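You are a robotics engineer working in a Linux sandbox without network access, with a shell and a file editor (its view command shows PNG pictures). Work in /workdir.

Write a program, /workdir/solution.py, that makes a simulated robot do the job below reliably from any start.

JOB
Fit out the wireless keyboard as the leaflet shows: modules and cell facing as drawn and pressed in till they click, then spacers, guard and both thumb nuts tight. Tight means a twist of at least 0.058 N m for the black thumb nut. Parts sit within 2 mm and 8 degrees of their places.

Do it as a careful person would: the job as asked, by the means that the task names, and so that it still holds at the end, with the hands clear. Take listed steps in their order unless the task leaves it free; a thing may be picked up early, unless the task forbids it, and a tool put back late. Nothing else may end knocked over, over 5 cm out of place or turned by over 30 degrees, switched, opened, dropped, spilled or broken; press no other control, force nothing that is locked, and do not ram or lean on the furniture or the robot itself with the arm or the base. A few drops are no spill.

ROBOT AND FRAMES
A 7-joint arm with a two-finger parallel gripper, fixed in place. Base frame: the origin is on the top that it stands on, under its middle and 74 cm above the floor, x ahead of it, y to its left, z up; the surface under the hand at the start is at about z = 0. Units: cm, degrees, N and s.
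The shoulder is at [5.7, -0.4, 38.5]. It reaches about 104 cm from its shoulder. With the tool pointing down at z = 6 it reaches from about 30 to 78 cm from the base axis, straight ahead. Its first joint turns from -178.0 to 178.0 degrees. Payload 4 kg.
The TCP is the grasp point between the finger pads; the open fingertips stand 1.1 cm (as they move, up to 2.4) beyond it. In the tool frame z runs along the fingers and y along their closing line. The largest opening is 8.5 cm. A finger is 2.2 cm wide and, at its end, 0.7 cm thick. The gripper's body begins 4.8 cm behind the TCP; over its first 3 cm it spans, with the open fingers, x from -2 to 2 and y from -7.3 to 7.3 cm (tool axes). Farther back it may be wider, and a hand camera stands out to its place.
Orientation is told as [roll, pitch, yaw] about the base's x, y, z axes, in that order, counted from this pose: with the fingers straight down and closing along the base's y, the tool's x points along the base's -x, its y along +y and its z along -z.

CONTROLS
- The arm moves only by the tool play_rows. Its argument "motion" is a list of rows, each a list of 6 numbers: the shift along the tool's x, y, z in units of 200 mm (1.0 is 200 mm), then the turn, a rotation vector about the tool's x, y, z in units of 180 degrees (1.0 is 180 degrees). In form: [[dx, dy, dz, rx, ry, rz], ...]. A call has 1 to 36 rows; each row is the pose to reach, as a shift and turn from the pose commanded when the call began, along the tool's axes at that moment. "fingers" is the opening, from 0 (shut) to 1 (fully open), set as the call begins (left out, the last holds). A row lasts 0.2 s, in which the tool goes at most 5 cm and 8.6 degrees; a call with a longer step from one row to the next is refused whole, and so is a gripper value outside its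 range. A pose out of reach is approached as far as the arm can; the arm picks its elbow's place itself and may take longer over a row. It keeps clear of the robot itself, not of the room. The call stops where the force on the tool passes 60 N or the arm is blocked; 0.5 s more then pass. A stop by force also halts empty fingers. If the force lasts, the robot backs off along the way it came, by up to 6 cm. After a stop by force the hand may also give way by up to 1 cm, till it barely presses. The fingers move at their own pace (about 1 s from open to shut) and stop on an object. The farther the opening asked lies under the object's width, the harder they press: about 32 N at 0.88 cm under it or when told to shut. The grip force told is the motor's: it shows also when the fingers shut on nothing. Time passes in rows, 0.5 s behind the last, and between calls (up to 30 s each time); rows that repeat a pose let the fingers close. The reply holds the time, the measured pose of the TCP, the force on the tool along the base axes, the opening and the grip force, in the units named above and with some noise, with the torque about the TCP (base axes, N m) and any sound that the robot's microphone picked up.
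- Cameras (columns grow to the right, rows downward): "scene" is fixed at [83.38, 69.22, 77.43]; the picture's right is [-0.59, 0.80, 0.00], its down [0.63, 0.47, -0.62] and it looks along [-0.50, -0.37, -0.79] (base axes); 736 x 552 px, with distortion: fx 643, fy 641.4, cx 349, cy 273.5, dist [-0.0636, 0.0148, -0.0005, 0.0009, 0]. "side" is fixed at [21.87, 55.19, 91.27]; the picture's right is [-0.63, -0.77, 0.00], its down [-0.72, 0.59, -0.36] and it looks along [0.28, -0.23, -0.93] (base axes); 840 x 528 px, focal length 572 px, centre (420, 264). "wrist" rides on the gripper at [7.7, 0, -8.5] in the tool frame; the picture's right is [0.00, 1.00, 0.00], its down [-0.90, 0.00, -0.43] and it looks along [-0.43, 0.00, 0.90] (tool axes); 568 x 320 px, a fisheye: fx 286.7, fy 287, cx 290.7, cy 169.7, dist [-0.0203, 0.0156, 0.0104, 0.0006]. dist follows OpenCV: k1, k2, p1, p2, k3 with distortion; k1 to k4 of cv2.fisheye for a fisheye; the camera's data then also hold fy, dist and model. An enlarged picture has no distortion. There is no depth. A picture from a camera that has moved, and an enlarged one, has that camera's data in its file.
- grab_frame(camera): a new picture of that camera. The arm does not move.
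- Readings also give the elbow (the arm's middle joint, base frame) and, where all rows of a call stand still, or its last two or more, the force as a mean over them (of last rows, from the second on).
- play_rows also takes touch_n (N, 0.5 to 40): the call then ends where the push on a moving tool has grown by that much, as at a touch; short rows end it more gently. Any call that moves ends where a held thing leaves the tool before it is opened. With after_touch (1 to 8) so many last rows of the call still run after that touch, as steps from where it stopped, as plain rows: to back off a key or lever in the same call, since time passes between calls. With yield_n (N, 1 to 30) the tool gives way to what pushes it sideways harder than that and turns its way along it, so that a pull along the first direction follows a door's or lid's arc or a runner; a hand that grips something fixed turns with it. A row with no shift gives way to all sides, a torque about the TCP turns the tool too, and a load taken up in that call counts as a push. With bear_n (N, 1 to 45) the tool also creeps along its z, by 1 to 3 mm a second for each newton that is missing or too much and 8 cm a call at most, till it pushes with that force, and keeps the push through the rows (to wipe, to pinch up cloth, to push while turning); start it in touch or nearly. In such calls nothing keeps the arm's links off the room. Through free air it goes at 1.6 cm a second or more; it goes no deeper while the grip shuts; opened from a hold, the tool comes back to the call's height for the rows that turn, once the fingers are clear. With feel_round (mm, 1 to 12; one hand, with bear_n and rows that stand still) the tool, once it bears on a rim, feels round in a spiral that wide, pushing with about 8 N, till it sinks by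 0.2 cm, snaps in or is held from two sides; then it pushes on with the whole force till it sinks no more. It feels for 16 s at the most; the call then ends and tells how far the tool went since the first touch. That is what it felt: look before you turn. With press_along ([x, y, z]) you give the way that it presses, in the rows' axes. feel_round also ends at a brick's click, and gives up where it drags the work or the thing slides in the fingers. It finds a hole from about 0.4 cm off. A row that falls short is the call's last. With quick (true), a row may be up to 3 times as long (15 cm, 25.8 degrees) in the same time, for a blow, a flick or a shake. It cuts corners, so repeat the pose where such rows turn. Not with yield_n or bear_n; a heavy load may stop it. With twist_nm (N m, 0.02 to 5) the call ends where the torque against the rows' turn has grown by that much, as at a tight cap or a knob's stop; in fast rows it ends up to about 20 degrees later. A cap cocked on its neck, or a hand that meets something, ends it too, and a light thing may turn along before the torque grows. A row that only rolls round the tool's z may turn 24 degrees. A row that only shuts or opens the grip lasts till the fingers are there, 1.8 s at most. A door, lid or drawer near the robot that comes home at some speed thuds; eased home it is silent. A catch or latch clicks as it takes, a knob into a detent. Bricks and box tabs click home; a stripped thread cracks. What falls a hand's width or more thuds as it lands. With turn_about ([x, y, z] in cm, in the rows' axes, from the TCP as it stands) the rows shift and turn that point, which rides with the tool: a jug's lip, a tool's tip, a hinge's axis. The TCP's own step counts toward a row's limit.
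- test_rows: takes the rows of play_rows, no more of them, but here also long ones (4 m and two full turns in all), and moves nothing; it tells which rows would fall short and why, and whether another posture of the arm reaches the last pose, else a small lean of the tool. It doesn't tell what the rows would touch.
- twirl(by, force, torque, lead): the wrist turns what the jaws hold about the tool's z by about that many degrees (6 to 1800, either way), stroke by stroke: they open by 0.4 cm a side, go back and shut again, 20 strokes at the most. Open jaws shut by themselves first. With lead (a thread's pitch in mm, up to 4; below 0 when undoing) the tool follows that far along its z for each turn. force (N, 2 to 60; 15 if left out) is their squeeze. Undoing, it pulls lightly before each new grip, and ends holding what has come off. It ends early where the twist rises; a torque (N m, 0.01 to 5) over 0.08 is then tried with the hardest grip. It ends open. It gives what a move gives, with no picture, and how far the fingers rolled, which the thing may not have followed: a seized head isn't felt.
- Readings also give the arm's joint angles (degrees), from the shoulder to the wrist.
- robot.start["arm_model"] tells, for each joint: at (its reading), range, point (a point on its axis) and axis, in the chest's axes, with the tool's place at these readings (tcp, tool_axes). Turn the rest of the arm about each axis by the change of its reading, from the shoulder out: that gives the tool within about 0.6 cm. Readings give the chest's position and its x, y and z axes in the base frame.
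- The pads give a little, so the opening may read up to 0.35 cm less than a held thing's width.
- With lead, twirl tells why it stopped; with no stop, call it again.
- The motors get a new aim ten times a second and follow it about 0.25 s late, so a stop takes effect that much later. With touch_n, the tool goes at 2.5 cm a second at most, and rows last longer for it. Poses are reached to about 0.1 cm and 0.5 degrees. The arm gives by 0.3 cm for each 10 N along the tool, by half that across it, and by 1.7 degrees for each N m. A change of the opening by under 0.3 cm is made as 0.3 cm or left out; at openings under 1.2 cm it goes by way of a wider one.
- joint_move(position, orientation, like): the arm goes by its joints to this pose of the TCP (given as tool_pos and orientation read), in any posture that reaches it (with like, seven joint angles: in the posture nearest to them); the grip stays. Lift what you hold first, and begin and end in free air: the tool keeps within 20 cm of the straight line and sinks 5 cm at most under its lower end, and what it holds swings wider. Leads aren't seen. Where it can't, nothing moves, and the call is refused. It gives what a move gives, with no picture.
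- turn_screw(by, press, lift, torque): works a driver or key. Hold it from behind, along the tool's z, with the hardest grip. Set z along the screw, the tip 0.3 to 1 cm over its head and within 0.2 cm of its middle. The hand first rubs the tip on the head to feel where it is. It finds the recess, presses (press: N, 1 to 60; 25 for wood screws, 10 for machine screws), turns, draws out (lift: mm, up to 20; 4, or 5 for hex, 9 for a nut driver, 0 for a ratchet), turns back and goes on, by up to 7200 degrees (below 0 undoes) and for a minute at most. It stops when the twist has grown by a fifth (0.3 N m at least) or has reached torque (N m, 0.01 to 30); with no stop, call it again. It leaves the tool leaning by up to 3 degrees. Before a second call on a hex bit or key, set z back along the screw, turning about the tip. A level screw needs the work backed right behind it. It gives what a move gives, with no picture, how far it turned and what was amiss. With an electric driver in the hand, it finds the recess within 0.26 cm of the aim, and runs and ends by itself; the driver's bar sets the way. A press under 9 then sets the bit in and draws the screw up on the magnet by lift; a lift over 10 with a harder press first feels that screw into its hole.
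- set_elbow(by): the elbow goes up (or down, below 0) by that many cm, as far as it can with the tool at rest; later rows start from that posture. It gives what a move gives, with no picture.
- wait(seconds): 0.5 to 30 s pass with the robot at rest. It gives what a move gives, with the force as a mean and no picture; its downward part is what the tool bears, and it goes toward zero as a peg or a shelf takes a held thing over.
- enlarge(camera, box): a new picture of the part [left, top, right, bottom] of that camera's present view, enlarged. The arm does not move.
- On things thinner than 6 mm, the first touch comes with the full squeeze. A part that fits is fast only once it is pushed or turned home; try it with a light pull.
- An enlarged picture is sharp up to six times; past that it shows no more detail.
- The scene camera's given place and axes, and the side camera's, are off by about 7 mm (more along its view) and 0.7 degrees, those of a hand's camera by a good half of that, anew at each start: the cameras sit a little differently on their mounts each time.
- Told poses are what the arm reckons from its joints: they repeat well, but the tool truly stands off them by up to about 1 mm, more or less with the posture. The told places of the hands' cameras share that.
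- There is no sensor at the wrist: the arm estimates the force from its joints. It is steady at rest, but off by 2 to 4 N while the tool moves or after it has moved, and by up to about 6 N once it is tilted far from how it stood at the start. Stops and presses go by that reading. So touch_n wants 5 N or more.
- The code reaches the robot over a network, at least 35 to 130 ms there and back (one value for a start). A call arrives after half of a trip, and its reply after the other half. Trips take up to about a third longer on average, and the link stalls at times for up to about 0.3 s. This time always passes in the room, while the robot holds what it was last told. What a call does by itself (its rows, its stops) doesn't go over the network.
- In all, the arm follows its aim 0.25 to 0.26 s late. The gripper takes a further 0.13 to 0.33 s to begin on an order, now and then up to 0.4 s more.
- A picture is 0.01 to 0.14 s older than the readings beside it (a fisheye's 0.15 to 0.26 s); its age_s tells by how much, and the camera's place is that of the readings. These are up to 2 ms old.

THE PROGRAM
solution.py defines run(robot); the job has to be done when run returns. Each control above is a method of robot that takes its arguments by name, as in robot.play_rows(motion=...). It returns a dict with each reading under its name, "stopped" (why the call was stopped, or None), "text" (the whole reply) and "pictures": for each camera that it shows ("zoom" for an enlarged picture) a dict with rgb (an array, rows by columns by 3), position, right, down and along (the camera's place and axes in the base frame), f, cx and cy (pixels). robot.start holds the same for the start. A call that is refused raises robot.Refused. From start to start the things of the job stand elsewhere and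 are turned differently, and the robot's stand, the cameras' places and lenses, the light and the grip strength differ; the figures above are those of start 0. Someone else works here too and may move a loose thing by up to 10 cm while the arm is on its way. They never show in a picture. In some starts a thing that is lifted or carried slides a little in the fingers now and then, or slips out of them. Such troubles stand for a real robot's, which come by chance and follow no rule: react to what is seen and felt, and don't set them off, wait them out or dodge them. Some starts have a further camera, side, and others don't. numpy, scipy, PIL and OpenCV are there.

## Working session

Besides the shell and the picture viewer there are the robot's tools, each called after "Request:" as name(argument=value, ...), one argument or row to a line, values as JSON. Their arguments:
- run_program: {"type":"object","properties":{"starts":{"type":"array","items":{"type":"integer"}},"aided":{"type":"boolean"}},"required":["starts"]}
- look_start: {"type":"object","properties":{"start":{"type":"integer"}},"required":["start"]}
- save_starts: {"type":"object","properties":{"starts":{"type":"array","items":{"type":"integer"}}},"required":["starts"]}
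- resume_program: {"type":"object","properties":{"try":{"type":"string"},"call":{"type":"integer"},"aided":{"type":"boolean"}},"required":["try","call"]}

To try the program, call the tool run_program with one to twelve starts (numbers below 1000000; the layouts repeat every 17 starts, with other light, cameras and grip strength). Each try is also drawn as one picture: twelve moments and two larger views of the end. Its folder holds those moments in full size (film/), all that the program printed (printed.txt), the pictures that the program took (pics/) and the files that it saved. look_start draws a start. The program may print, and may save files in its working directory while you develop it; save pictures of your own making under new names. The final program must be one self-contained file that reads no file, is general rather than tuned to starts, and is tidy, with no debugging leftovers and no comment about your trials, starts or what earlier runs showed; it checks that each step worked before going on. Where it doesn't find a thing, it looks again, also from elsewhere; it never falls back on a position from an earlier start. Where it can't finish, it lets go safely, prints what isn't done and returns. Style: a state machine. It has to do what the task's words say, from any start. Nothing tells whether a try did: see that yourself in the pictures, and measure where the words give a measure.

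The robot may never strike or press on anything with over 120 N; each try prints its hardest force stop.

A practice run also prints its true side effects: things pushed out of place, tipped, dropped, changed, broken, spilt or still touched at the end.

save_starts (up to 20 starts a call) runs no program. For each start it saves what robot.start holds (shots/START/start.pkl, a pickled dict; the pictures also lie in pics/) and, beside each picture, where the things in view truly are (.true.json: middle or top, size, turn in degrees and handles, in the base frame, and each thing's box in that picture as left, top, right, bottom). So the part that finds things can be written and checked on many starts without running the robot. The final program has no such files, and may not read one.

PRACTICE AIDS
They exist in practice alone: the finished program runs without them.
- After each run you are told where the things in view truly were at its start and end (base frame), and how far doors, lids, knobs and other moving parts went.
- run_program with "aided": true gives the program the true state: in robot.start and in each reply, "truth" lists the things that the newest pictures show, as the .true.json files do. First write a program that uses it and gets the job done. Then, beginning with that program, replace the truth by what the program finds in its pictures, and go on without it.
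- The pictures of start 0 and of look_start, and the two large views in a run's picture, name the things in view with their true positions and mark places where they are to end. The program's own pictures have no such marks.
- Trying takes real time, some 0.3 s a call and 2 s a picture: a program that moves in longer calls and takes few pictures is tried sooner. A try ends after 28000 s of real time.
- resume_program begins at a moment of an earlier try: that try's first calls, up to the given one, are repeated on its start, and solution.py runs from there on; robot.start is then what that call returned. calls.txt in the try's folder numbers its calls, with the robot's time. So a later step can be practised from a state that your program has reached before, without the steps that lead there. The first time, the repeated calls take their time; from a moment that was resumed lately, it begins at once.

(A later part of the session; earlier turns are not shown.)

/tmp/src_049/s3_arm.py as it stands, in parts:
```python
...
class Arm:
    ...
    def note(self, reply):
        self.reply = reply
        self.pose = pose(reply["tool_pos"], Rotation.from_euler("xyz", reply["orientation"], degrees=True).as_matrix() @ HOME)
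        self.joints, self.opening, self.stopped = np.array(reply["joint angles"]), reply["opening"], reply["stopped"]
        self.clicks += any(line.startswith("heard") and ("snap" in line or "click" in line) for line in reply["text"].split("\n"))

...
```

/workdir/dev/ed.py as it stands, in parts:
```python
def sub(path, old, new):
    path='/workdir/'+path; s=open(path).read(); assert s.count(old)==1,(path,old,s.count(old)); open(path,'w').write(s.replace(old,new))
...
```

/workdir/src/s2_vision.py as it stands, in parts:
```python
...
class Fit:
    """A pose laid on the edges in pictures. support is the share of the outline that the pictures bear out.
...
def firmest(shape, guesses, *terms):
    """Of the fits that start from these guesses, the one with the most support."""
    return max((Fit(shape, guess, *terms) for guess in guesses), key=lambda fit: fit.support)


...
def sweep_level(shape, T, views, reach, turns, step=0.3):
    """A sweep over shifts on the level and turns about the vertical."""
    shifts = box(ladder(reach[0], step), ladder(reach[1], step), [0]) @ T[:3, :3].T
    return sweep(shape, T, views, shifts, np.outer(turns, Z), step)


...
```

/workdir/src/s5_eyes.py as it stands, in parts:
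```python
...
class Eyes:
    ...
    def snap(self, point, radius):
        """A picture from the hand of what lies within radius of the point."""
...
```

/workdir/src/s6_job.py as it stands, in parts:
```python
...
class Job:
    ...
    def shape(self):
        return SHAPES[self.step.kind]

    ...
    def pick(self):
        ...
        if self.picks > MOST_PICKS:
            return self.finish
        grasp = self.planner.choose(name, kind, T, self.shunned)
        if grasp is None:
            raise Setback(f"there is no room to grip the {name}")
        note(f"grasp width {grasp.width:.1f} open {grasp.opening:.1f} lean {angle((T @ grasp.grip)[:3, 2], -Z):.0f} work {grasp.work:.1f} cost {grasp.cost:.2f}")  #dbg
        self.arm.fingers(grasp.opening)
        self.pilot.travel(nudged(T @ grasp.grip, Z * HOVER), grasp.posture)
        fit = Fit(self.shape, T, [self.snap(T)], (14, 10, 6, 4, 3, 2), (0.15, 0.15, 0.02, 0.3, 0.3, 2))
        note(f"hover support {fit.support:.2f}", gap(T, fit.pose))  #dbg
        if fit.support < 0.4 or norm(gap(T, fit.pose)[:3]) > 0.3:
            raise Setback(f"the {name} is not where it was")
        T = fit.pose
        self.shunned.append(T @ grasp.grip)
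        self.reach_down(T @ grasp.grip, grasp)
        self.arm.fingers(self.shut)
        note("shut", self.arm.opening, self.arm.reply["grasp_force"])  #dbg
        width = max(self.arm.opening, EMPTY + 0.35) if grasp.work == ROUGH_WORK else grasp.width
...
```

```bash
cd /workdir && cat src/s2_vision.py
```

```text
# ---------------------------------------------------------------- pictures

class View:
    """An enlarged picture and the pose of the camera that took it."""

    def __init__(self, picture, correction, white=(1, 1, 1)):
        axes = np.array([picture["right"], picture["down"], picture["along"]]).T
        self.told = pose(picture["position"], Rotation.from_matrix(axes).as_matrix())
        self.pose = self.told @ correction
        self.f, self.centre = picture["f"], np.array([picture["cx"], picture["cy"]])
        self.image = cv2.GaussianBlur(np.float32(picture["rgb"] / white), (0, 0), 0.8)
        self.size = np.array(self.image.shape[1::-1])
        self.masks = []

    @property
    def eye(self):
        return self.pose[:3, 3]

    def project(self, points):
        q = (points - self.eye) @ self.pose[:3, :3]
        return q[..., :2] / np.maximum(q[..., 2:], 1e-3) * self.f + self.centre

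    def rays(self, pixels):
        flat = (pixels - self.centre) / self.f
        return unit(np.concatenate([flat, np.ones_like(flat[..., :1])], -1) @ self.pose[:3, :3].T)

    def holds(self, pixels, border=3):
        return ((pixels >= border) & (pixels < self.size - border)).all(-1)

    def scale(self, point):
        """Pixels for each cm at that point."""
        return self.f / ((point - self.eye) @ self.pose[:3, 2])

    def sample(self, pixels, blur=0.0):
        image = cv2.GaussianBlur(self.image, (0, 0), blur) if blur > 0.5 else self.image
        pixels = pixels.astype(np.float32)
        return cv2.remap(image, pixels[..., 0], pixels[..., 1], cv2.INTER_LINEAR, borderMode=cv2.BORDER_REPLICATE)

    def edge_map(self, faint):
        """At each pixel a vector at twice the angle of the edge there, of length 1 for a clear one."""
        smooth = cv2.GaussianBlur(self.image, (0, 0), 1.1)
        dx, dy = (cv2.Sobel(smooth, -1, *order) / (smooth.mean(2, keepdims=True) + 40) for order in ((1, 0), (0, 1)))
        twofold = np.dstack([(dx * dx - dy * dy).sum(2), 2 * (dx * dy).sum(2)])
        return twofold / (norm(twofold)[..., None] + faint)

    def cast(self, shape, T, rays):
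        return shape.cast(carry(inverse(T), self.eye), rays @ T[:3, :3])

    def hidden(self, rays, depth):
        """Which rays meet one of the things in front (masks) short of the given depth."""
        covered = np.zeros(len(rays), bool)
        for shape, T in self.masks:
            covered |= self.cast(shape, T, rays)[1] < depth
        return covered


def outline(shape, T, view, fine=True):
    """The edge points that the view shows, with their pixels and their normals in the picture."""
    index = shape.edges_seen(carry(inverse(T), view.eye), fine)
    points = carry(T, shape.dots[index])
    pixels = view.project(points)
    normals = unit(view.project(points + 0.01 * shape.tangents[index] @ T[:3, :3].T) - pixels)[:, ::-1] * [-1, 1]
    keep = view.holds(pixels, 5)
    for side in (-4, 4):
        keep &= ~view.hidden(view.rays(pixels + side * normals), norm(points - view.eye))
    return points[keep], pixels[keep], normals[keep]


def edge_offsets(view, pixels, normals, reach):
    """Along each normal, the offset of the nearest clear edge and its contrast."""
    steps = np.arange(-np.ceil(reach) - 2, np.ceil(reach) + 3)
    line = pixels[:, None] + normals[:, None] * steps[:, None]
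    across = (normals[:, ::-1] * [1, -1])[:, None]
    colour = sum(view.sample(line + w * across) for w in (-2, 0, 2)) / 3
    slope = norm(colour[:, 2:] - colour[:, :-2]) / ((colour[:, 2:] + colour[:, :-2]).mean(2) / 2 + 40)
    before, here, after = slope[:, :-2], slope[:, 1:-1], slope[:, 2:]
    steps = steps[2:-2]
    merit = np.minimum(here, 0.4) * ((here >= before) & (here > after)) * np.exp(-0.5 * (steps / (0.6 * reach)) ** 2)
    pick = np.arange(len(pixels)), merit.argmax(1)
    fine = 0.5 * (before - after)[pick] / ((before + after - 2 * here)[pick] - 1e-9)
    return steps[pick[1]] + np.clip(fine, -0.5, 0.5), here[pick] * (merit[pick] > 0)


class Fit:
    """A pose laid on the edges in pictures. support is the share of the outline that the pictures bear out.

    doubt tells how far the pose may be from T: three shifts along the axes given, and three turns about them.
    """

    def __init__(self, shape, T, views, reaches, doubt=(1, 1, 1, 20, 20, 20), axes=np.eye(3)):
        play = [0.03 * view.scale(T[:3, 3]) if len(views) > 1 else 1e-3 for view in views for _ in "uv"]
        frame = block_diag(axes, axes, np.eye(len(play)))
        prior = frame / np.square(np.r_[doubt, play]) @ frame.T
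        self.pose, self.support, self.certainty = T, 0.0, prior[:6, :6]
        self.slips = np.zeros((len(views), 2))
        for reach in reaches:
            J, offsets, contrast = (np.concatenate(column) for column in zip(*(
                self.equations(shape, view, k, reach) for k, view in enumerate(views))))
            if len(J) < 10:
                return
            clear = np.clip((contrast - 0.02) / 0.08, 0, 1)
            step, pull = np.zeros(len(prior)), prior @ np.r_[gap(self.pose, T), -self.slips.ravel()]
            for width in np.maximum(0.7, 0.6 * reach * 0.75 ** np.arange(6)):
                weights = clear / (1 + ((offsets - J @ step) / width) ** 2) ** 2 / 4
                normal = J.T @ (J * weights[:, None]) + prior
                step = np.linalg.solve(normal, J.T @ (weights * offsets) + pull)
            self.pose, self.certainty = nudged(self.pose, step[:3], step[3:6]), normal[:6, :6]
            self.slips += step[6:].reshape(-1, 2)
            self.support = np.mean(clear * (np.abs(offsets - J @ step) < 1.2))

    def equations(self, shape, view, k, reach):
        points, pixels, normals = outline(shape, self.pose, view, reach < 6)
        if not len(points):
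            return np.zeros((0, 6 + self.slips.size)), [], []
        shift = np.stack([((view.project(points + 1e-4 * e) - pixels) * normals).sum(1) for e in (X, Y, Z)], 1) / 1e-4
        spin = np.radians(np.cross(points - self.pose[:3, 3], shift))
        slip = np.kron(np.eye(len(self.slips))[k], normals)
        return (np.hstack([shift, spin, slip]), *edge_offsets(view, pixels + self.slips[k], normals, reach))


def firmest(shape, guesses, *terms):
    """Of the fits that start from these guesses, the one with the most support."""
    return max((Fit(shape, guess, *terms) for guess in guesses), key=lambda fit: fit.support)


def pixel_grid(low, high, step):
    return np.dstack(np.meshgrid(np.arange(low[0], high[0], step), np.arange(low[1], high[1], step)))


def slide_onto(shape, T, view, reach, grain=0.15):
    """Slides a drawing of the shape over the picture by up to reach; gives the pose and how alike they are there."""
    middle = carry(T, shape.corners.mean(0))
    step = max(2.0, grain * view.scale(middle))
    corners = view.project(carry(T, shape.corners))
    low, high = np.maximum(corners.min(0), 0), np.minimum(corners.max(0), view.size)
    if (high - low).min() < 8 * step:
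        return T, 0.0
    grid = pixel_grid(low, high, step)
    rays = view.rays(grid.reshape(-1, 2))
    solid, depth = view.cast(shape, T, rays)
    drawing = np.float32([np.mean(COLOURS[paint]) for paint in shape.paints])[solid].reshape(grid.shape[:2])
    known = (np.isfinite(depth) & ~view.hidden(rays, depth)).reshape(grid.shape[:2]).astype(np.float32)
    margin = int(reach * view.scale(middle) / step) + 1
    seen = view.sample(pixel_grid(low - margin * step, high + margin * step, step), step / 2).mean(2)
    alike = np.nan_to_num(cv2.matchTemplate(seen, drawing, cv2.TM_CCOEFF_NORMED, mask=known), posinf=0, neginf=0)
    _, best, _, at = cv2.minMaxLoc(alike)
    ray = view.rays(view.project(middle) + (np.array(at) - margin) * step)
    return nudged(T, view.eye + ray * (middle - view.eye)[2] / ray[2] - middle), best


def sweep(shape, T, views, shifts, spins, step):
    """Of the poses shifted and turned from T, those in which the shape's outline best meets the edges."""
    maps = [cv2.GaussianBlur(view.edge_map(0.1), (0, 0), 0.5 * step * view.scale(T[:3, 3])) for view in views]
    seen, found = [], []
    for view in views:
        index = shape.edges_seen(carry(inverse(T), view.eye), False)
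        toward = carry(T, shape.dots[index]) - view.eye
        index = index[~view.hidden(unit(toward), norm(toward) - 0.05)]
        seen.append(index[np.linspace(0, len(index) - 1, min(len(index), 150)).astype(int)])
    for spin in spins if all(map(len, seen)) else ():
        turned, merit = nudged(T, spin=spin), 0
        for view, edges, index in zip(views, maps, seen):
            points = carry(turned, shape.dots[index])
            a, b = unit(view.project(points + 0.01 * shape.tangents[index] @ turned[:3, :3].T) - view.project(points)).T
            q = np.float32((points - view.eye) @ view.pose[:3, :3]) + np.float32(shifts @ view.pose[:3, :3])[:, None]
            met = cv2.remap(edges, q[..., :2] / q[..., 2:] * np.float32(view.f) + np.float32(view.centre), None, cv2.INTER_NEAREST)
            merit = merit + met.reshape(len(q), -1) @ np.float32(np.c_[b * b - a * a, -2 * a * b].ravel())
        found.append((merit.max(), nudged(turned, shifts[merit.argmax()])))
    return [T for _, T in sorted(found, key=lambda entry: -entry[0])[:3]] or [T]


def sweep_level(shape, T, views, reach, turns, step=0.3):
    """A sweep over shifts on the level and turns about the vertical."""
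    shifts = box(ladder(reach[0], step), ladder(reach[1], step), [0]) @ T[:3, :3].T
    return sweep(shape, T, views, shifts, np.outer(turns, Z), step)


def tint(colours):
    """Colours in terms that shade changes little: two ratios and a muted brightness."""
    logs = np.log(np.asarray(colours, np.float32) + 10)
    return np.stack([logs[..., 0] - logs[..., 1], logs[..., 2] - logs[..., 1], 0.15 * logs.mean(-1)], -1)


def likeness(tints, paint):
    """From 0 to 1, how well each tint goes with the range of the paint's shades."""
    least = np.full(tints.shape[:-1], np.inf, np.float32)
    shades = tint(SHADES[paint])
    for a, b in zip(shades, shades[1:]):
        share = np.clip((tints - a) @ (b - a) / ((b - a) @ (b - a)), 0, 1)
        least = np.minimum(least, norm(tints - a - share[..., None] * (b - a)))
    return 1 / (1 + (least / 0.1) ** 4)


def commonness(tints, examples):
    """From 0 to 1, how usual each tint is among the examples, or among their shadows."""
    def cells(values):
        return tuple(np.clip((values - [-1, -1, 0.3]) / 0.025, 0, [79, 79, 23]).astype(int).reshape(-1, 3).T)

    counts = np.zeros((80, 80, 24))
    for darker, weight in enumerate((1, 0.6, 0.4, 0.2, 0.1, 0.04)):
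        np.add.at(counts, cells(examples - [0, 0, 0.03 * darker]), weight / len(examples))
    return np.tanh(gaussian_filter(counts, (1.2, 1.2, 0.8))[cells(tints)] / 0.001).reshape(tints.shape[:-1])


class Pattern:
    """Spots on a shape's faces and dots on its long edges, with the directions from which each one shows."""

    def __init__(self, shape, marks):
        self.marks, self.bulk = np.array(marks), shape.bulk
        dice = np.random.default_rng(0)
        hulls = [ConvexHull(points) for points in shape.solids]
        triangles = np.vstack([hull.points[hull.simplices] for hull in hulls])
        areas = norm(np.cross(triangles[:, 1] - triangles[:, 0], triangles[:, 2] - triangles[:, 0])) / 2
        pick = np.searchsorted(np.cumsum(areas), (np.arange(500) + 0.5) / 500 * areas.sum())
        spots = (triangles[pick] * dice.dirichlet((1, 1, 1), 500)[..., None]).sum(1)
        normals = np.vstack([hull.equations[:, :3] for hull in hulls])[pick] * areas.sum() / 500
        paints = np.repeat(shape.paints, [len(hull.simplices) for hull in hulls])[pick]
        self.directions = unit(dice.normal(size=(400, 3)))
        exposed = np.array([shape.cast(eye, unit(spots - eye))[1] > norm(spots - eye) - 0.001 for eye in 19 * self.directions])
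        keep = exposed.any(0)
        self.spots, self.normals, self.exposed = np.float32(spots[keep]), np.float32(normals[keep]), exposed[:, keep]
        self.paints, self.layers = np.unique(paints[keep], return_inverse=True)
        seen = [shape.edges_seen(eye, False) for eye in 19 * self.directions]
        picks = np.array([index[np.linspace(0, len(index) - 1, 100).astype(int)] for index in seen])
        self.dots, self.tangents = np.float32(shape.dots[picks]), np.float32(shape.tangents[picks])
        self.length = np.array([len(index) for index in seen]) * 0.1


class Match:
    """Rates many poses of a pattern at once by the colours and the edges in one view."""
    STEP = 4

    def __init__(self, pattern, view, centre, radius):
        self.pattern, self.view, self.scale = pattern, view, view.scale(centre) / self.STEP
        grid = pixel_grid((0, 0), view.size, self.STEP)
        tints = tint(view.sample(grid, 1.5))
        shown = ~view.hidden(view.rays(grid.reshape(-1, 2)), norm(centre - view.eye) + 0.5).reshape(grid.shape[:2])
        around = shown & (norm(grid - view.project(centre)) > radius * view.scale(centre))
        usual = 0.25 if "glass" in pattern.paints else commonness(tints, tints[around if around.sum() > 500 else shown])
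        maps = [np.clip(np.log((likeness(tints, paint) + 0.02) / (usual + 0.02)) / 3, -1, 1) for paint in pattern.paints]
        maps += list(cv2.resize(view.edge_map(0.3), grid.shape[1::-1], interpolation=cv2.INTER_AREA).transpose(2, 0, 1))
        self.sharp = np.float32(maps) * shown

    def blur(self, width):
        self.maps = gaussian_filter(self.sharp, (0, width * self.scale, width * self.scale))
        self.maps[-2:] *= np.hypot(1, 1.6 * width * self.scale)
        self.maps[:, [0, -1]] = self.maps[:, :, [0, -1]] = 0

    def rate(self, R, t, slip=(0, 0)):
        pattern, view = self.pattern, self.view
        toward = np.float32((unit(view.eye - t)[:, None] @ R)[:, 0])
        side = (toward @ pattern.directions.T).argmax(1)
        axes, origin = np.float32(R.transpose(0, 2, 1) @ view.pose[:3, :3]), np.float32((t - view.eye) @ view.pose[:3, :3])[:, None]

        def cells(q):
            return [np.clip((q[..., k] / np.maximum(q[..., 2], 1) * view.f + view.centre[k] + slip[k]) / self.STEP + 0.5, 0, size - 1).astype(np.int32)
                    for k, size in zip((1, 0), self.maps.shape[1:])]

        rows, columns = cells(pattern.spots @ axes + origin)
        colour = (np.maximum(toward @ pattern.normals.T, 0) * pattern.exposed[side] * self.maps[pattern.layers, rows, columns]).sum(1)
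        rows, columns = cells(pattern.dots[side] @ axes + origin)
        a, b = np.moveaxis((pattern.tangents[side] @ axes)[..., :2], 2, 0)
        edge = (b * b - a * a) * self.maps[-2, rows, columns] - 2 * a * b * self.maps[-1, rows, columns]
        return colour + 0.25 * pattern.length[side] * (edge - 0.3 * (a * a + b * b)).mean(1)


def breed(matches, R, t, freedom, count):
    """Breeds the best from many guesses at a pose; gives the leading ones that differ from each other."""
    dice, marks, bulk = np.random.default_rng(0), matches[0].pattern.marks, matches[0].pattern.bulk
    stages = [(0.2, 200, 4), (0.1, 80, 5), (0.05, 30, 6), (0.025, 12, 6)] + [(0.025, 30, 8), (0.012, 20, 10)] * int(bulk > 2)
    for width, kept, rounds in stages:
        for match in matches:
            match.blur(width * bulk)
        merit = sum(match.rate(R, t) for match in matches)
        leaders = distinct(marks @ R.transpose(0, 2, 1) + t[:, None], merit, kept)
        R, t, merit = R[leaders], t[leaders], merit[leaders]
        for _ in range(rounds):
            steps = width * dice.uniform(0.2, 1, (12 * len(R), 1)) * dice.normal(size=(12 * len(R), 6)) @ freedom
            young_R, young_t = Rotation.from_rotvec(steps[:, 3:]).as_matrix() @ np.tile(R, (12, 1, 1)), np.tile(t, (12, 1)) + bulk * steps[:, :3]
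            young = sum(match.rate(young_R, young_t) for match in matches)
            best = young.reshape(12, -1).argmax(0) * len(R) + np.arange(len(R))
            better = young[best] > merit
            R[better], t[better], merit[better] = young_R[best[better]], young_t[best[better]], young[best[better]]
    return [pose(t[k], R[k]) for k in distinct(marks @ R.transpose(0, 2, 1) + t[:, None], merit, count)]


def distinct(marks, merit, count):
    order, leaders = np.argsort(-merit), []
    while len(order) and len(leaders) < count:
        leaders.append(order[0])
        order = order[norm(marks[order] - marks[order[0]]).max(1) > 0.3]
    return leaders


@functools.lru_cache(None)
def pattern_of(kind):
    return Pattern(LOOKS[kind], MARKS[kind])


def best_fit(fits, matches):
    """Of (odds, fit) pairs the likeliest fit; its credit is how well both edges and colours bear it out."""
    for odds, fit in fits:
        merit = np.mean([match.rate(fit.pose[None, :3, :3], fit.pose[None, :3, 3], slip) for match, slip in zip(matches, fit.slips)])
        fit.credit = odds * fit.support * merit
    return max((fit for _, fit in fits), key=lambda fit: fit.credit)


def recognise(kind, views, spot, ground):
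    """The fit of a part that lies about there: at rest on the ground or, less likely, leaning on something."""
    shape, dice, count = SHAPES[kind], np.random.default_rng(0), 10000
    matches = [Match(pattern_of(kind), view, spot, shape.radius + 1) for view in views]
    R, t = Rotation.random(count, random_state=0).as_matrix(), spot + dice.normal(size=(count, 3)) * [0.55, 0.55, 0.35] * shape.bulk
    fits = [(0.88, Fit(shape, T, views, (12, 8, 6, 4, 3, 2))) for T in breed(matches, R, t, np.eye(6), 3)]
    rest = (R[:, 2] @ shape.ups.T).argmax(1)
    R = Rotation.from_rotvec(dice.uniform(0, 2 * np.pi, (count, 1)) * Z).as_matrix() @ np.array([righting(up) for up in shape.ups])[rest]
    t[:, 2], propped = ground + shape.heights[rest], kind == "guard"
    fits += [(1.0, Fit(shape, T, views, (10, 8, 6, 4, 3, 2), (1, 1, 0.03 + propped, 0.3, 0.3, 20)))
             for T in breed(matches, R, t, np.diag([1, 1, propped, 0, 0, 1]), 4)]
    return best_fit(fits, matches)


def follow(kind, view, T, hand):
    """The fit of a held part that should be at T, but may have slid or swung between the pads."""
    shape, axes, step = SHAPES[kind], hand[:3, :3], 2.5 / view.scale(T[:3, 3])
    sight, closing, swing = unit(T[:3, 3] - view.eye), axes[:, 1], np.clip(115 * step / shape.radius, 1.5, 3.5)
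    doubt = (0.3, 0.03, 0.03, 0.1, 1.5, 0.2) if kind == "guard" else (0.15, 0.1, 0.06, 1, 2, 2)

    def best(starts, shifts, swings):
        guesses = [guess for start in starts for guess in sweep(shape, start, [view], shifts, np.outer(swings, closing), step)]
        return firmest(shape, guesses, [view], (5, 4, 3, 2), doubt, axes)

    spun = [T @ pose(R=turn(Z * spin)) for spin in (range(0, 60, 10) if kind == "spacer" else (0,))]
    stayed = best(spun, box(ladder(0.14, step), ladder(0.1, step), [0]) @ axes.T, ladder(swing, swing))
    slides = box(ladder(0.8, step), ladder(0.1, step), ladder(0.6, 0.15)) @ np.array([np.cross(closing, sight), closing, sight])
    slid = best([stayed.pose if stayed.support > 0.5 else T], slides, ladder(12 * swing, swing))
    return slid if slid.support > 1.15 * stayed.support + 0.02 else stayed


def blobs(kind, views, room, middle, radius):
    """Spots that stand out in the part's colours where no known thing has them, the strongest first."""
    grid = pixel_grid(middle[:2] - radius, middle[:2] + radius, 0.25)
    points = np.dstack([grid, room.floor(grid.reshape(-1, 2), ("board", "keyboard", "guard")).reshape(grid.shape[:2]) + 0.7])
    strength, shown = 0, 0
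    for view in views:
        pixels = view.project(points)
        rays, tints = view.rays(pixels.reshape(-1, 2)), tint(view.sample(pixels, 0.08 * view.scale(middle)))
        known = room.paints_met(view.eye, rays).reshape(grid.shape[:2])
        clear = view.holds(pixels) & ~view.hidden(rays, np.inf).reshape(known.shape) & (known != "paper")
        marks = 0
        for paint, weight in TELLTALES[kind].items():
            like = likeness(tints, paint)
            like -= cv2.morphologyEx(cv2.GaussianBlur(like, (0, 0), 1), cv2.MORPH_OPEN, np.ones((int(13 * SHAPES[kind].bulk),) * 2))
            marks += weight * np.maximum(like, 0) * cv2.erode(np.uint8(clear & (known != paint)), np.ones((4, 4)))
        marks *= np.where(np.isin(known, ("", "mat")), 1, 0.4)
        strength, shown = strength + np.sqrt(gaussian_filter(marks, 1.6 * SHAPES[kind].radius + 0.5)), shown + clear
    strength = (strength / np.maximum(shown, 1.5)) ** 2
    peaks = (strength == cv2.dilate(strength, np.ones((9, 9)))) & (strength > 0.012)
    return sorted(zip(strength[peaks], points[peaks]), key=lambda peak: -peak[0])
```

```bash
cd /workdir && cat > dev/e60.py <<'EOF'
exec(open('/workdir/dev/ed.py').read())
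sub(J,'''        fit = Fit(self.shape, T, [self.snap(T)], (14, 10, 6, 4, 3, 2), (0.15, 0.15, 0.02, 0.3, 0.3, 2))
        note(f"hover support''','''        fit = confirm(self.shape, T, self.snap(T))
        note(f"hover support''')
sub(V,'''def follow(kind, view, T, hand):''','''def confirm(shape, T, view):
    """The fit of a part that should be lying at T."""
    doubt = (0.15, 0.15, 0.02, 0.3, 0.3, 2)
    guesses = [T, Fit(shape, T, [view], (14, 10, 6), doubt).pose]
    guesses += sweep_level(shape, T, [view], (0.25, 0.25), np.arange(-2, 3) / shape.bulk, 0.03)
    return firmest(shape, guesses, [view], (6, 4, 3, 2), doubt)


def follow(kind, view, T, hand):''')
EOF
python dev/e60.py && sh dev/mk.sh && cat src/s3_arm.py src/s5_eyes.py
```

```text
# ---------------------------------------------------------------- the arm

HOME = np.diag([-1.0, 1.0, -1.0])
FULL_OPENING, EMPTY = 8.5, 0.25
PAD_WIDTH, PAD_THICKNESS, PAD_LENGTH = 2.2, 0.72, 3.75


def tip_depth(opening):
    """How far the fingertips stand beyond the TCP."""
    return np.sqrt(5.71 ** 2 - (opening / 2 - 0.53) ** 2) - 3.285


def finger_boxes(opening):
    """The pads, their backs and the links, as spans along the tool's axes."""
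    tip, y = tip_depth(opening), opening / 2
    one = [(span(PAD_WIDTH / 2), (y, y + PAD_THICKNESS), (tip - PAD_LENGTH, tip)),
           (span(0.75), (y + PAD_THICKNESS, y + 1.35), (tip - PAD_LENGTH, tip - 0.55)),
           (span(1.9), (y, y + 1.6), (tip - 7.0, tip - PAD_LENGTH)),
           (span(1.4), (y + 1.6, y + 3.4), (tip - 7.0, tip - PAD_LENGTH))]
    return one + [(x, (-b, -a), z) for x, (a, b), z in one]


HAND_BODY = np.vstack([skin(span(2.0), span(7.5), (-9.6, -4.7), 1.5), rod(3.9, np.arange(-27, -9, 2.0), 12),
                       skin((-5.5, -3.0), span(2.2), (-12.4, -8.2), 1.5), skin((6.3, 9.8), span(1.5), (-11.7, -8.1), 1.2),
                       skin((3.3, 7.8), span(5.0), (-17.2, -13.8), 2.0), rod(5.5, (-29, -32, -35), 12)])


@functools.lru_cache(None)
def finger_points(opening):
    return np.vstack([skin(*spans, 0.3 if k % 4 < 2 else 1.0) for k, spans in enumerate(finger_boxes(opening))])


class Kinematics:
    def __init__(self, start):
        model, chest = start["arm_model"], pose(start["chest position"], np.array(start["chest axes"]).T)
        self.at, (self.low, self.high) = np.array(model["at"]), np.array(model["range"]).T
        self.points, self.axes = carry(chest, model["point"]), unit(np.array(model["axis"]) @ chest[:3, :3].T)
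        self.tool = chest @ pose(model["tcp"], np.array(model["tool_axes"]).T)
        self.wrist = carry(inverse(self.tool), self.points[5])
        self.shoulder = self.points[1]
        self.upper, self.fore = norm(self.points[3] - self.points[1]), norm(self.points[5] - self.points[3])

    def forward(self, q):
        """The tool's pose, and a point on each joint's axis with its direction."""
        T, points, axes = np.eye(4), [], []
        for point, axis, change in zip(self.points, self.axes, q - self.at):
            points.append(T[:3, :3] @ point + T[:3, 3])
            axes.append(T[:3, :3] @ axis)
            R = turn(axis * change)
            T = T @ pose(point - R @ point, R)
        return T @ self.tool, np.array(points), np.array(axes)

    def stretch(self, T):
        """The share of the arm's length that this pose takes up."""
        return norm(carry(T, self.wrist) - self.shoulder) / (self.upper + self.fore)

    def postures(self, T, swings=(0, 20, -20, 45, -45)):
        """Joint angles for the pose, with the elbow up or swung aside by the third joint."""
        wrist = carry(T, self.wrist)
        out = wrist - self.shoulder
        cosine = (out @ out - self.upper ** 2 - self.fore ** 2) / (2 * self.upper * self.fore)
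        if not -0.8 < cosine < 0.95:
            return
        bend = np.degrees(np.arccos(cosine))
        lean = angle(out, Z) - heading([self.upper + self.fore * cosine, self.fore * np.sqrt(1 - cosine ** 2)])
        for swing in swings:
            q = np.array([heading(out), lean, swing, bend, 0, 0, 0])
            for _ in range(12):
                straight, points, axes = self.forward(q)
                if norm(wrist - points[5]) < 0.1:
                    break
                J = np.radians(np.cross(axes, points[5] - points))[[0, 1, 3]].T
                q[[0, 1, 3]] += np.clip(np.linalg.lstsq(J, wrist - points[5], rcond=None)[0], -25, 25)
            else:
                continue
            frame = np.array([np.cross(axes[5], axes[4]), axes[5], axes[4]])
            M = frame @ T[:3, :3] @ straight[:3, :3].T @ frame.T
            first, middle = heading(M[:2, 2]), angle(M[:, 2], Z)
            last = heading((turn(-Y * middle) @ turn(-Z * first) @ M)[:, 0])
            for ends in ([first, middle, last], [first + 180, -middle, last + 180]):
                angles = wrap(np.r_[q[:4], ends])
                if self.slack(angles) > 3:
                    yield angles

    def nearest(self, T, q):
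        """The joint angles for the pose that lie nearest to q, or None."""
        for _ in range(40):
            S, points, axes = self.forward(q)
            error = gap(S, T)
            if norm(error[:3]) < 0.1 and norm(error[3:]) < 0.3:
                return q
            J = np.hstack([np.radians(np.cross(axes, S[:3, 3] - points)), axes]).T
            freedom = np.clip(np.minimum(q - self.low, self.high - q) / 20, 0.05, 1) * J
            step = freedom.T @ np.linalg.solve(freedom @ J.T + 1e-3 * np.eye(6), error)
            q = np.clip(q + step * min(1, 8 / np.abs(step).max()), self.low + 1, self.high - 1)
        return None

    def slack(self, q):
        return np.minimum(q - self.low, self.high - q).min()

    def links(self, q):
        """The tool's pose, and points along the middle of the upper arm, the forearm and the wrist."""
        T, points, _ = self.forward(q)
        chain = points[[1, 3, 5, 6]]
        return T, np.vstack([np.linspace(a, b, 8) for a, b in zip(chain, chain[1:])])


class Arm:
    """The robot's controls in terms of poses, with its newest readings."""

    def __init__(self, robot):
        self.robot, self.clicks, self.still = robot, 0, True
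        self.note(robot.start)

    def note(self, reply):
        self.reply = reply
        self.pose = pose(reply["tool_pos"], Rotation.from_euler("xyz", reply["orientation"], degrees=True).as_matrix() @ HOME)
        self.joints, self.opening, self.stopped = np.array(reply["joint angles"]), reply["opening"], reply["stopped"]
        self.clicks += any(line.startswith("heard") and ("snap" in line or "click" in line) for line in reply["text"].split("\n"))

    def call(self, control, **arguments):
        try:
            self.note(getattr(self.robot, control)(**arguments))
        except self.robot.Refused as refusal:
            raise Refusal(f"{control} was refused: {refusal}")
        self.still = control == "wait"
        if "heard" in self.reply["text"]: print("   ", [l for l in self.reply["text"].split("\n") if "heard" in l])  #dbg

    def motion(self, poses):
        """The rows that lead through the poses; their turns count on past a half turn."""
        rows, spin = [], np.zeros(3)
        for T in poses:
            step = gap(np.eye(4), inverse(self.pose) @ T)
            spin = min((step[3:], step[3:] - 360 * unit(step[3:])), key=lambda option: norm(option - spin))
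            rows.append(np.r_[step[:3] / 20, spin / 180].tolist())
        return rows

    def reaches(self, poses):
        """Whether the arm could go through the poses from its present posture."""
        try:
            reply = self.robot.test_rows(motion=self.motion(poses))
            if reply.get("would fall short") or not hasattr(self, "shown"): self.shown = note("test", len(poses), reply["text"][:150])  #dbg
            return not reply.get("would fall short")
        except self.robot.Refused:
            return False

    def play(self, poses, **options):
        self.call("play_rows", motion=self.motion(poses), **options)

    def line(self, T, pace):
        """Poses on the straight way to T, at most pace apart."""
        step = gap(self.pose, T)
        count = int(np.clip(np.ceil(max(norm(step[:3]) / pace, norm(step[3:]) / 5)), 1, 35))
        return [nudged(self.pose, step[:3] * share, step[3:] * share) for share in np.arange(1, count + 1) / count] + [T]

    def trace(self, poses):
        for first in range(0, len(poses), 24):
            self.play(poses[first:first + 24])
            if self.stopped:
                raise Setback(self.stopped)
        if norm(gap(self.pose, poses[-1]) * [1, 1, 1, 0.2, 0.2, 0.2]) > 0.8:
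            raise Setback("the hand did not arrive")

    def glide(self, T, pace=1.0):
        self.trace(self.line(T, pace))

    def settle(self, T):
        """Small moves that take up what is left between the hand and the pose."""
        for _ in range(3):
            step = gap(self.pose, T)
            if norm(step[:3]) > 0.06 or norm(step[3:]) > 0.6:
                self.glide(T, 0.3)

    def feel(self, rise, pace, force=6.5):
        """Moves down, or up, and tells whether something was met on the way."""
        self.play(self.line(nudged(self.pose, Z * rise), pace), touch_n=force)
        return bool(self.stopped)

    def bear(self, force, **options):
        self.play([self.pose] * 4, bear_n=force, **options)

    def swing(self, T, q):
        """Goes to the pose by the joints; tells whether the robot took the order."""
        orientation = Rotation.from_matrix(T[:3, :3] @ HOME).as_euler("xyz", degrees=True)
        try:
            self.call("joint_move", position=T[:3, 3].tolist(), orientation=orientation.tolist(), like=q.tolist())
        except Refusal as refusal:  #dbg
            print("   ", str(refusal)[:300])  #dbg
            return False  #dbg
        except Refusal:
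            return False
        if self.stopped or norm(gap(self.pose, T)[:3]) > 1:
            raise Setback(self.stopped or "the hand did not arrive")
        return True

    def fingers(self, opening):
        self.play([self.pose] * 3, fingers=float(np.clip(opening / FULL_OPENING, 0, 1)))

    def rest(self):
        if not self.still:
            self.call("wait", seconds=0.5)

# ---------------------------------------------------------------- looking

class Eyes:
    """Aims the cameras, and learns how they truly sit on their mounts."""

    def __init__(self, arm, pilot, room):
        self.arm, self.pilot, self.room = arm, pilot, room
        self.lenses = arm.robot.start["pictures"]
        self.corrections = {camera: np.eye(4) for camera in self.lenses}
        self.white = np.ones(3)
        self.mount = inverse(arm.pose) @ View(self.lenses["wrist"], np.eye(4)).told

    def enlarge(self, camera, corners):
        try:
            picture = self.arm.robot.enlarge(camera=camera, box=[int(round(c)) for c in corners])["pictures"]["zoom"]
        except self.arm.robot.Refused as refusal:
            raise Setback(f"no picture: {refusal}")
        return View(picture, self.corrections[camera], self.white)

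    def overview(self, camera="scene"):
        return self.enlarge(camera, (0, 0, *self.lenses[camera]["rgb"].shape[1::-1]))

    def snap(self, point, radius):
        """A picture from the hand of what lies within radius of the point."""
        self.arm.rest()
        lens = self.lenses["wrist"]
        size = np.array(lens["rgb"].shape[1::-1])
        local = carry(inverse(self.arm.pose @ self.mount @ self.corrections["wrist"]), point)
        middle = unit(local[:2]) * np.radians(angle(local, Z)) * lens["f"] + [lens["cx"], lens["cy"]]
        half = np.clip(lens["f"] * np.arctan(radius / norm(local)), 47, size.min() / 2)
        middle = np.clip(middle, half, size - half)
        view = self.enlarge("wrist", np.r_[middle - half, middle + half])
        view.told = self.arm.pose @ self.mount
        view.pose = view.told @ self.corrections["wrist"]
        fingers = Shape([("black", box(*spans)) for spans in finger_boxes(self.arm.opening)], 10)
        view.masks = [(fingers, self.arm.pose)]
        return view

    def stance(self, point, R, distance, up=0.0, aside=0.0):
        """The hand's pose from which the point appears that many degrees off the picture's middle."""
        sight = self.mount[:3, :3] @ turn([up, aside, 0]) @ Z
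        return pose(point - R @ (self.mount[:3, 3] + sight * distance), R)

    def vantages(self, point, radius, distance, slope, unlike, apart):
        """The handiest poses, with their postures, that show the point from a side unlike that of the views given."""
        hand, options, best = self.pilot.hand(), [], []
        offsets = list(itertools.product((4, 15), (0, -18, 18))) if radius < 0.3 * distance else [(4, 0)]
        for azimuth, pitch, (up, aside) in itertools.product(range(0, 360, 20), (-15, 0, 15, 30, 50), offsets):
            T = self.stance(point, hand_axes(azimuth, pitch), distance, up, aside)
            back = carry(T, self.mount[:3, 3]) - point
            if slope[0] <= angle(back, Z) <= slope[1] and 0.38 < self.pilot.kinematics.stretch(T) < 0.98 \
                    and all(abs(wrap(heading(back) - heading(view.eye - point))) >= apart for view in unlike):
                step = gap(self.arm.pose, T)
                options.append((norm(step[3:]) + 2 * norm(step[:3]) + abs(pitch), T, point + back))
        for _, T, eye in sorted(options, key=lambda option: option[0]):
            if len(best) < 6 and self.room.in_sight(eye, point[None]) and self.room.clearance(carry(T, hand)) > 2:
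                q = self.pilot.posture(T, self.arm.joints)
                if q is not None:
                    best.append((np.abs(q - self.arm.joints).max() + abs(q[2]), T, q))
        return [option[1:] for option in sorted(best, key=lambda option: option[0])[::3]]

    def look(self, point, radius, distance=19.0, sides=2):
        """Pictures of what lies round the point from several sides, as far as the arm can get there."""
        views = []
        for slope, apart, farther in [((26, 46), 65, 1)] * sides + [((15, 55), 35, 1), ((10, 60), 25, 1.4)]:
            if len(views) < sides and any(self.pilot.gets_to(*place) for place in
                                          self.vantages(point, radius, distance * farther, slope, views, apart)):
                views.append(self.snap(point, radius))
        return views

    def find_board(self, camera):
        """The kit's rough pose, from the green of the board round the keyboard."""
        view, step = self.overview(camera), 0.5
        ground = pixel_grid((-30, -100), (125, 125), step)
        red, green, blue = np.moveaxis(view.image + 8, 2, 0)
        pixels = view.project(np.dstack([ground, np.full(ground.shape[:2], BOARD_TOP)])).astype(np.float32)
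        greenness = np.where((green > 1.2 * red) & (green > 1.02 * blue), 1, -1).astype(np.float32)
        seen = cv2.remap(greenness, pixels[..., 0], pixels[..., 1], cv2.INTER_LINEAR)
        patch, best = pixel_grid((-36, -36), (36.1, 36.1), step), (-np.inf, None)
        for yaw in range(0, 360, 2):
            x, y = np.moveaxis(patch @ turn(Z * yaw)[:2, :2], 2, 0)
            x = np.abs(x)
            expected = 2.0 * ((x < 29) & (np.abs(y) < 11.5)) - ((x < 32) & (np.abs(y) < 14.5))
            expected[(x < 11) & (y > -11.5) & (y < 2.8)] = -1
            expected[(x < 11) & (y > 5) & (y < 12)] = 0
            _, score, _, at = cv2.minMaxLoc(cv2.matchTemplate(seen, np.float32(expected / np.abs(expected).sum()), cv2.TM_CCORR))
            if score > best[0]:
                best = score, pose([*(ground[at[1], at[0]] + 36), 0], turn(Z * yaw))
        if best[0] < 0.45:
            raise Setback(f"the {camera} camera does not show the kit board")
        return best[1]

    def find_leaflet(self, kit):
        foot = carry(kit, [0, 19, 5])
        for distance, pitch, azimuth in itertools.product((45, 40, 35), (-22, -12), (-90, -110, -70)):
            T = self.stance(foot, hand_axes(heading(kit[:3, 0]) + azimuth, pitch), distance)
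            q = self.pilot.posture(T, self.arm.joints)
            if q is not None and self.room.clearance(carry(T, self.pilot.hand())) > 2 and self.pilot.gets_to(T, q):
                views = [self.snap(foot, 40)]
                guesses = sweep_level(LEAFLET, kit @ pose([0, 17, 0]), views, (15, 6), range(-15, 16))
                fit = firmest(LEAFLET, guesses, views, (6, 4, 3, 2), (1, 1, 0.02, 0.02, 0.02, 2))
                note(f"leaflet support {fit.support:.2f}", distance, pitch, azimuth)  #dbg
                if fit.support > 0.5:
                    return fit.pose
        raise Setback("the leaflet was not made out")

    def calibrate(self, kit):
        """Views the keyboard from several sides; that gives both its pose and the hand camera's true mount."""
        yaw, sightings = heading(kit[:3, 0]), []
        stances = [(-90, 0, 30)] + [(azimuth, pitch, 21) for azimuth, pitch in
                                    ((-90, -22), (-30, 0), (30, 0), (90, 0), (150, 0), (180, -20), (-150, 0), (-90, 45))]
        while stances:
            middle = carry(kit, [0, ROW, DECK])
            poses = [self.stance(middle, hand_axes(yaw + azimuth, pitch), distance, 6) for azimuth, pitch, distance in stances]
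            postures = [self.pilot.posture(T, self.arm.joints) for T in poses]
            k = int(np.argmin([np.inf if q is None else abs(q - self.arm.joints).max() for q in postures])) if sightings else 0
            stances.pop(k)
            if postures[k] is None or self.room.clearance(carry(poses[k], self.pilot.hand())) < 2:
                continue
            self.pilot.travel(poses[k], postures[k])
            view = self.snap(middle, 8.5 if sightings else 15)
            rough, alike = slide_onto(KEYBOARD, kit, view, 2 if sightings else 7)
            fit = Fit(KEYBOARD, rough, [view], (10, 8, 6, 4, 3, 2), (1, 1, 1, 2, 2, 4))
            if alike > 0.4 and fit.support > 0.4:
                kit = kit if sightings else level(fit.pose, 0)
                sightings.append((view, fit))
        if len(sightings) < 5:
            raise Setback("the keyboard was not made out from enough sides")
        kit, views = self.solve_mount(sightings, kit), [view for view, _ in sightings]
        for reaches in ((10, 8, 6, 4, 3, 2), (5, 3, 2)):
            for view in views:
                view.pose = view.told @ self.corrections["wrist"]
            fits = [Fit(KEYBOARD, kit, [view], reaches, (0.3, 0.3, 0.3, 1, 1, 1)) for view in views]
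            best = max(fit.support for fit in fits)
            kit = self.solve_mount([(view, fit) for view, fit in zip(views, fits) if fit.support > 0.85 * best], kit)
        deck = carry(kit, box(np.linspace(-8, 8, 33), (-3.9, -3.6, 1.6), [DECK]))
        colours = np.vstack([view.sample(view.project(deck)[None])[0] for view in views])
        self.white = self.white * np.median(colours / colours[:, 1:2], axis=0)
        return kit

    def solve_mount(self, sightings, kit):
        play = np.diag(np.square([0.03, 0.03, 0.03, 0.06, 0.06, 0.06]))
        weights = [np.linalg.cholesky(np.linalg.inv(np.linalg.inv(fit.certainty) + play)).T for _, fit in sightings]

        def unpack(x):
            return pose(x[:3], turn(x[3:6])), nudged(kit, x[6:9], Z * x[9])

        def errors(x):
            correction, true_kit = unpack(x)
            return np.concatenate([W @ gap(view.told @ correction @ inverse(view.pose) @ fit.pose, true_kit)
                                   for W, (view, fit) in zip(weights, sightings)] + [x[:6] / 0.5, [unpack(x)[1][2, 3] / 0.1]])

        solved = least_squares(errors, np.zeros(10), loss="soft_l1")
        self.corrections["wrist"], kit = unpack(solved.x)
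        return kit
```

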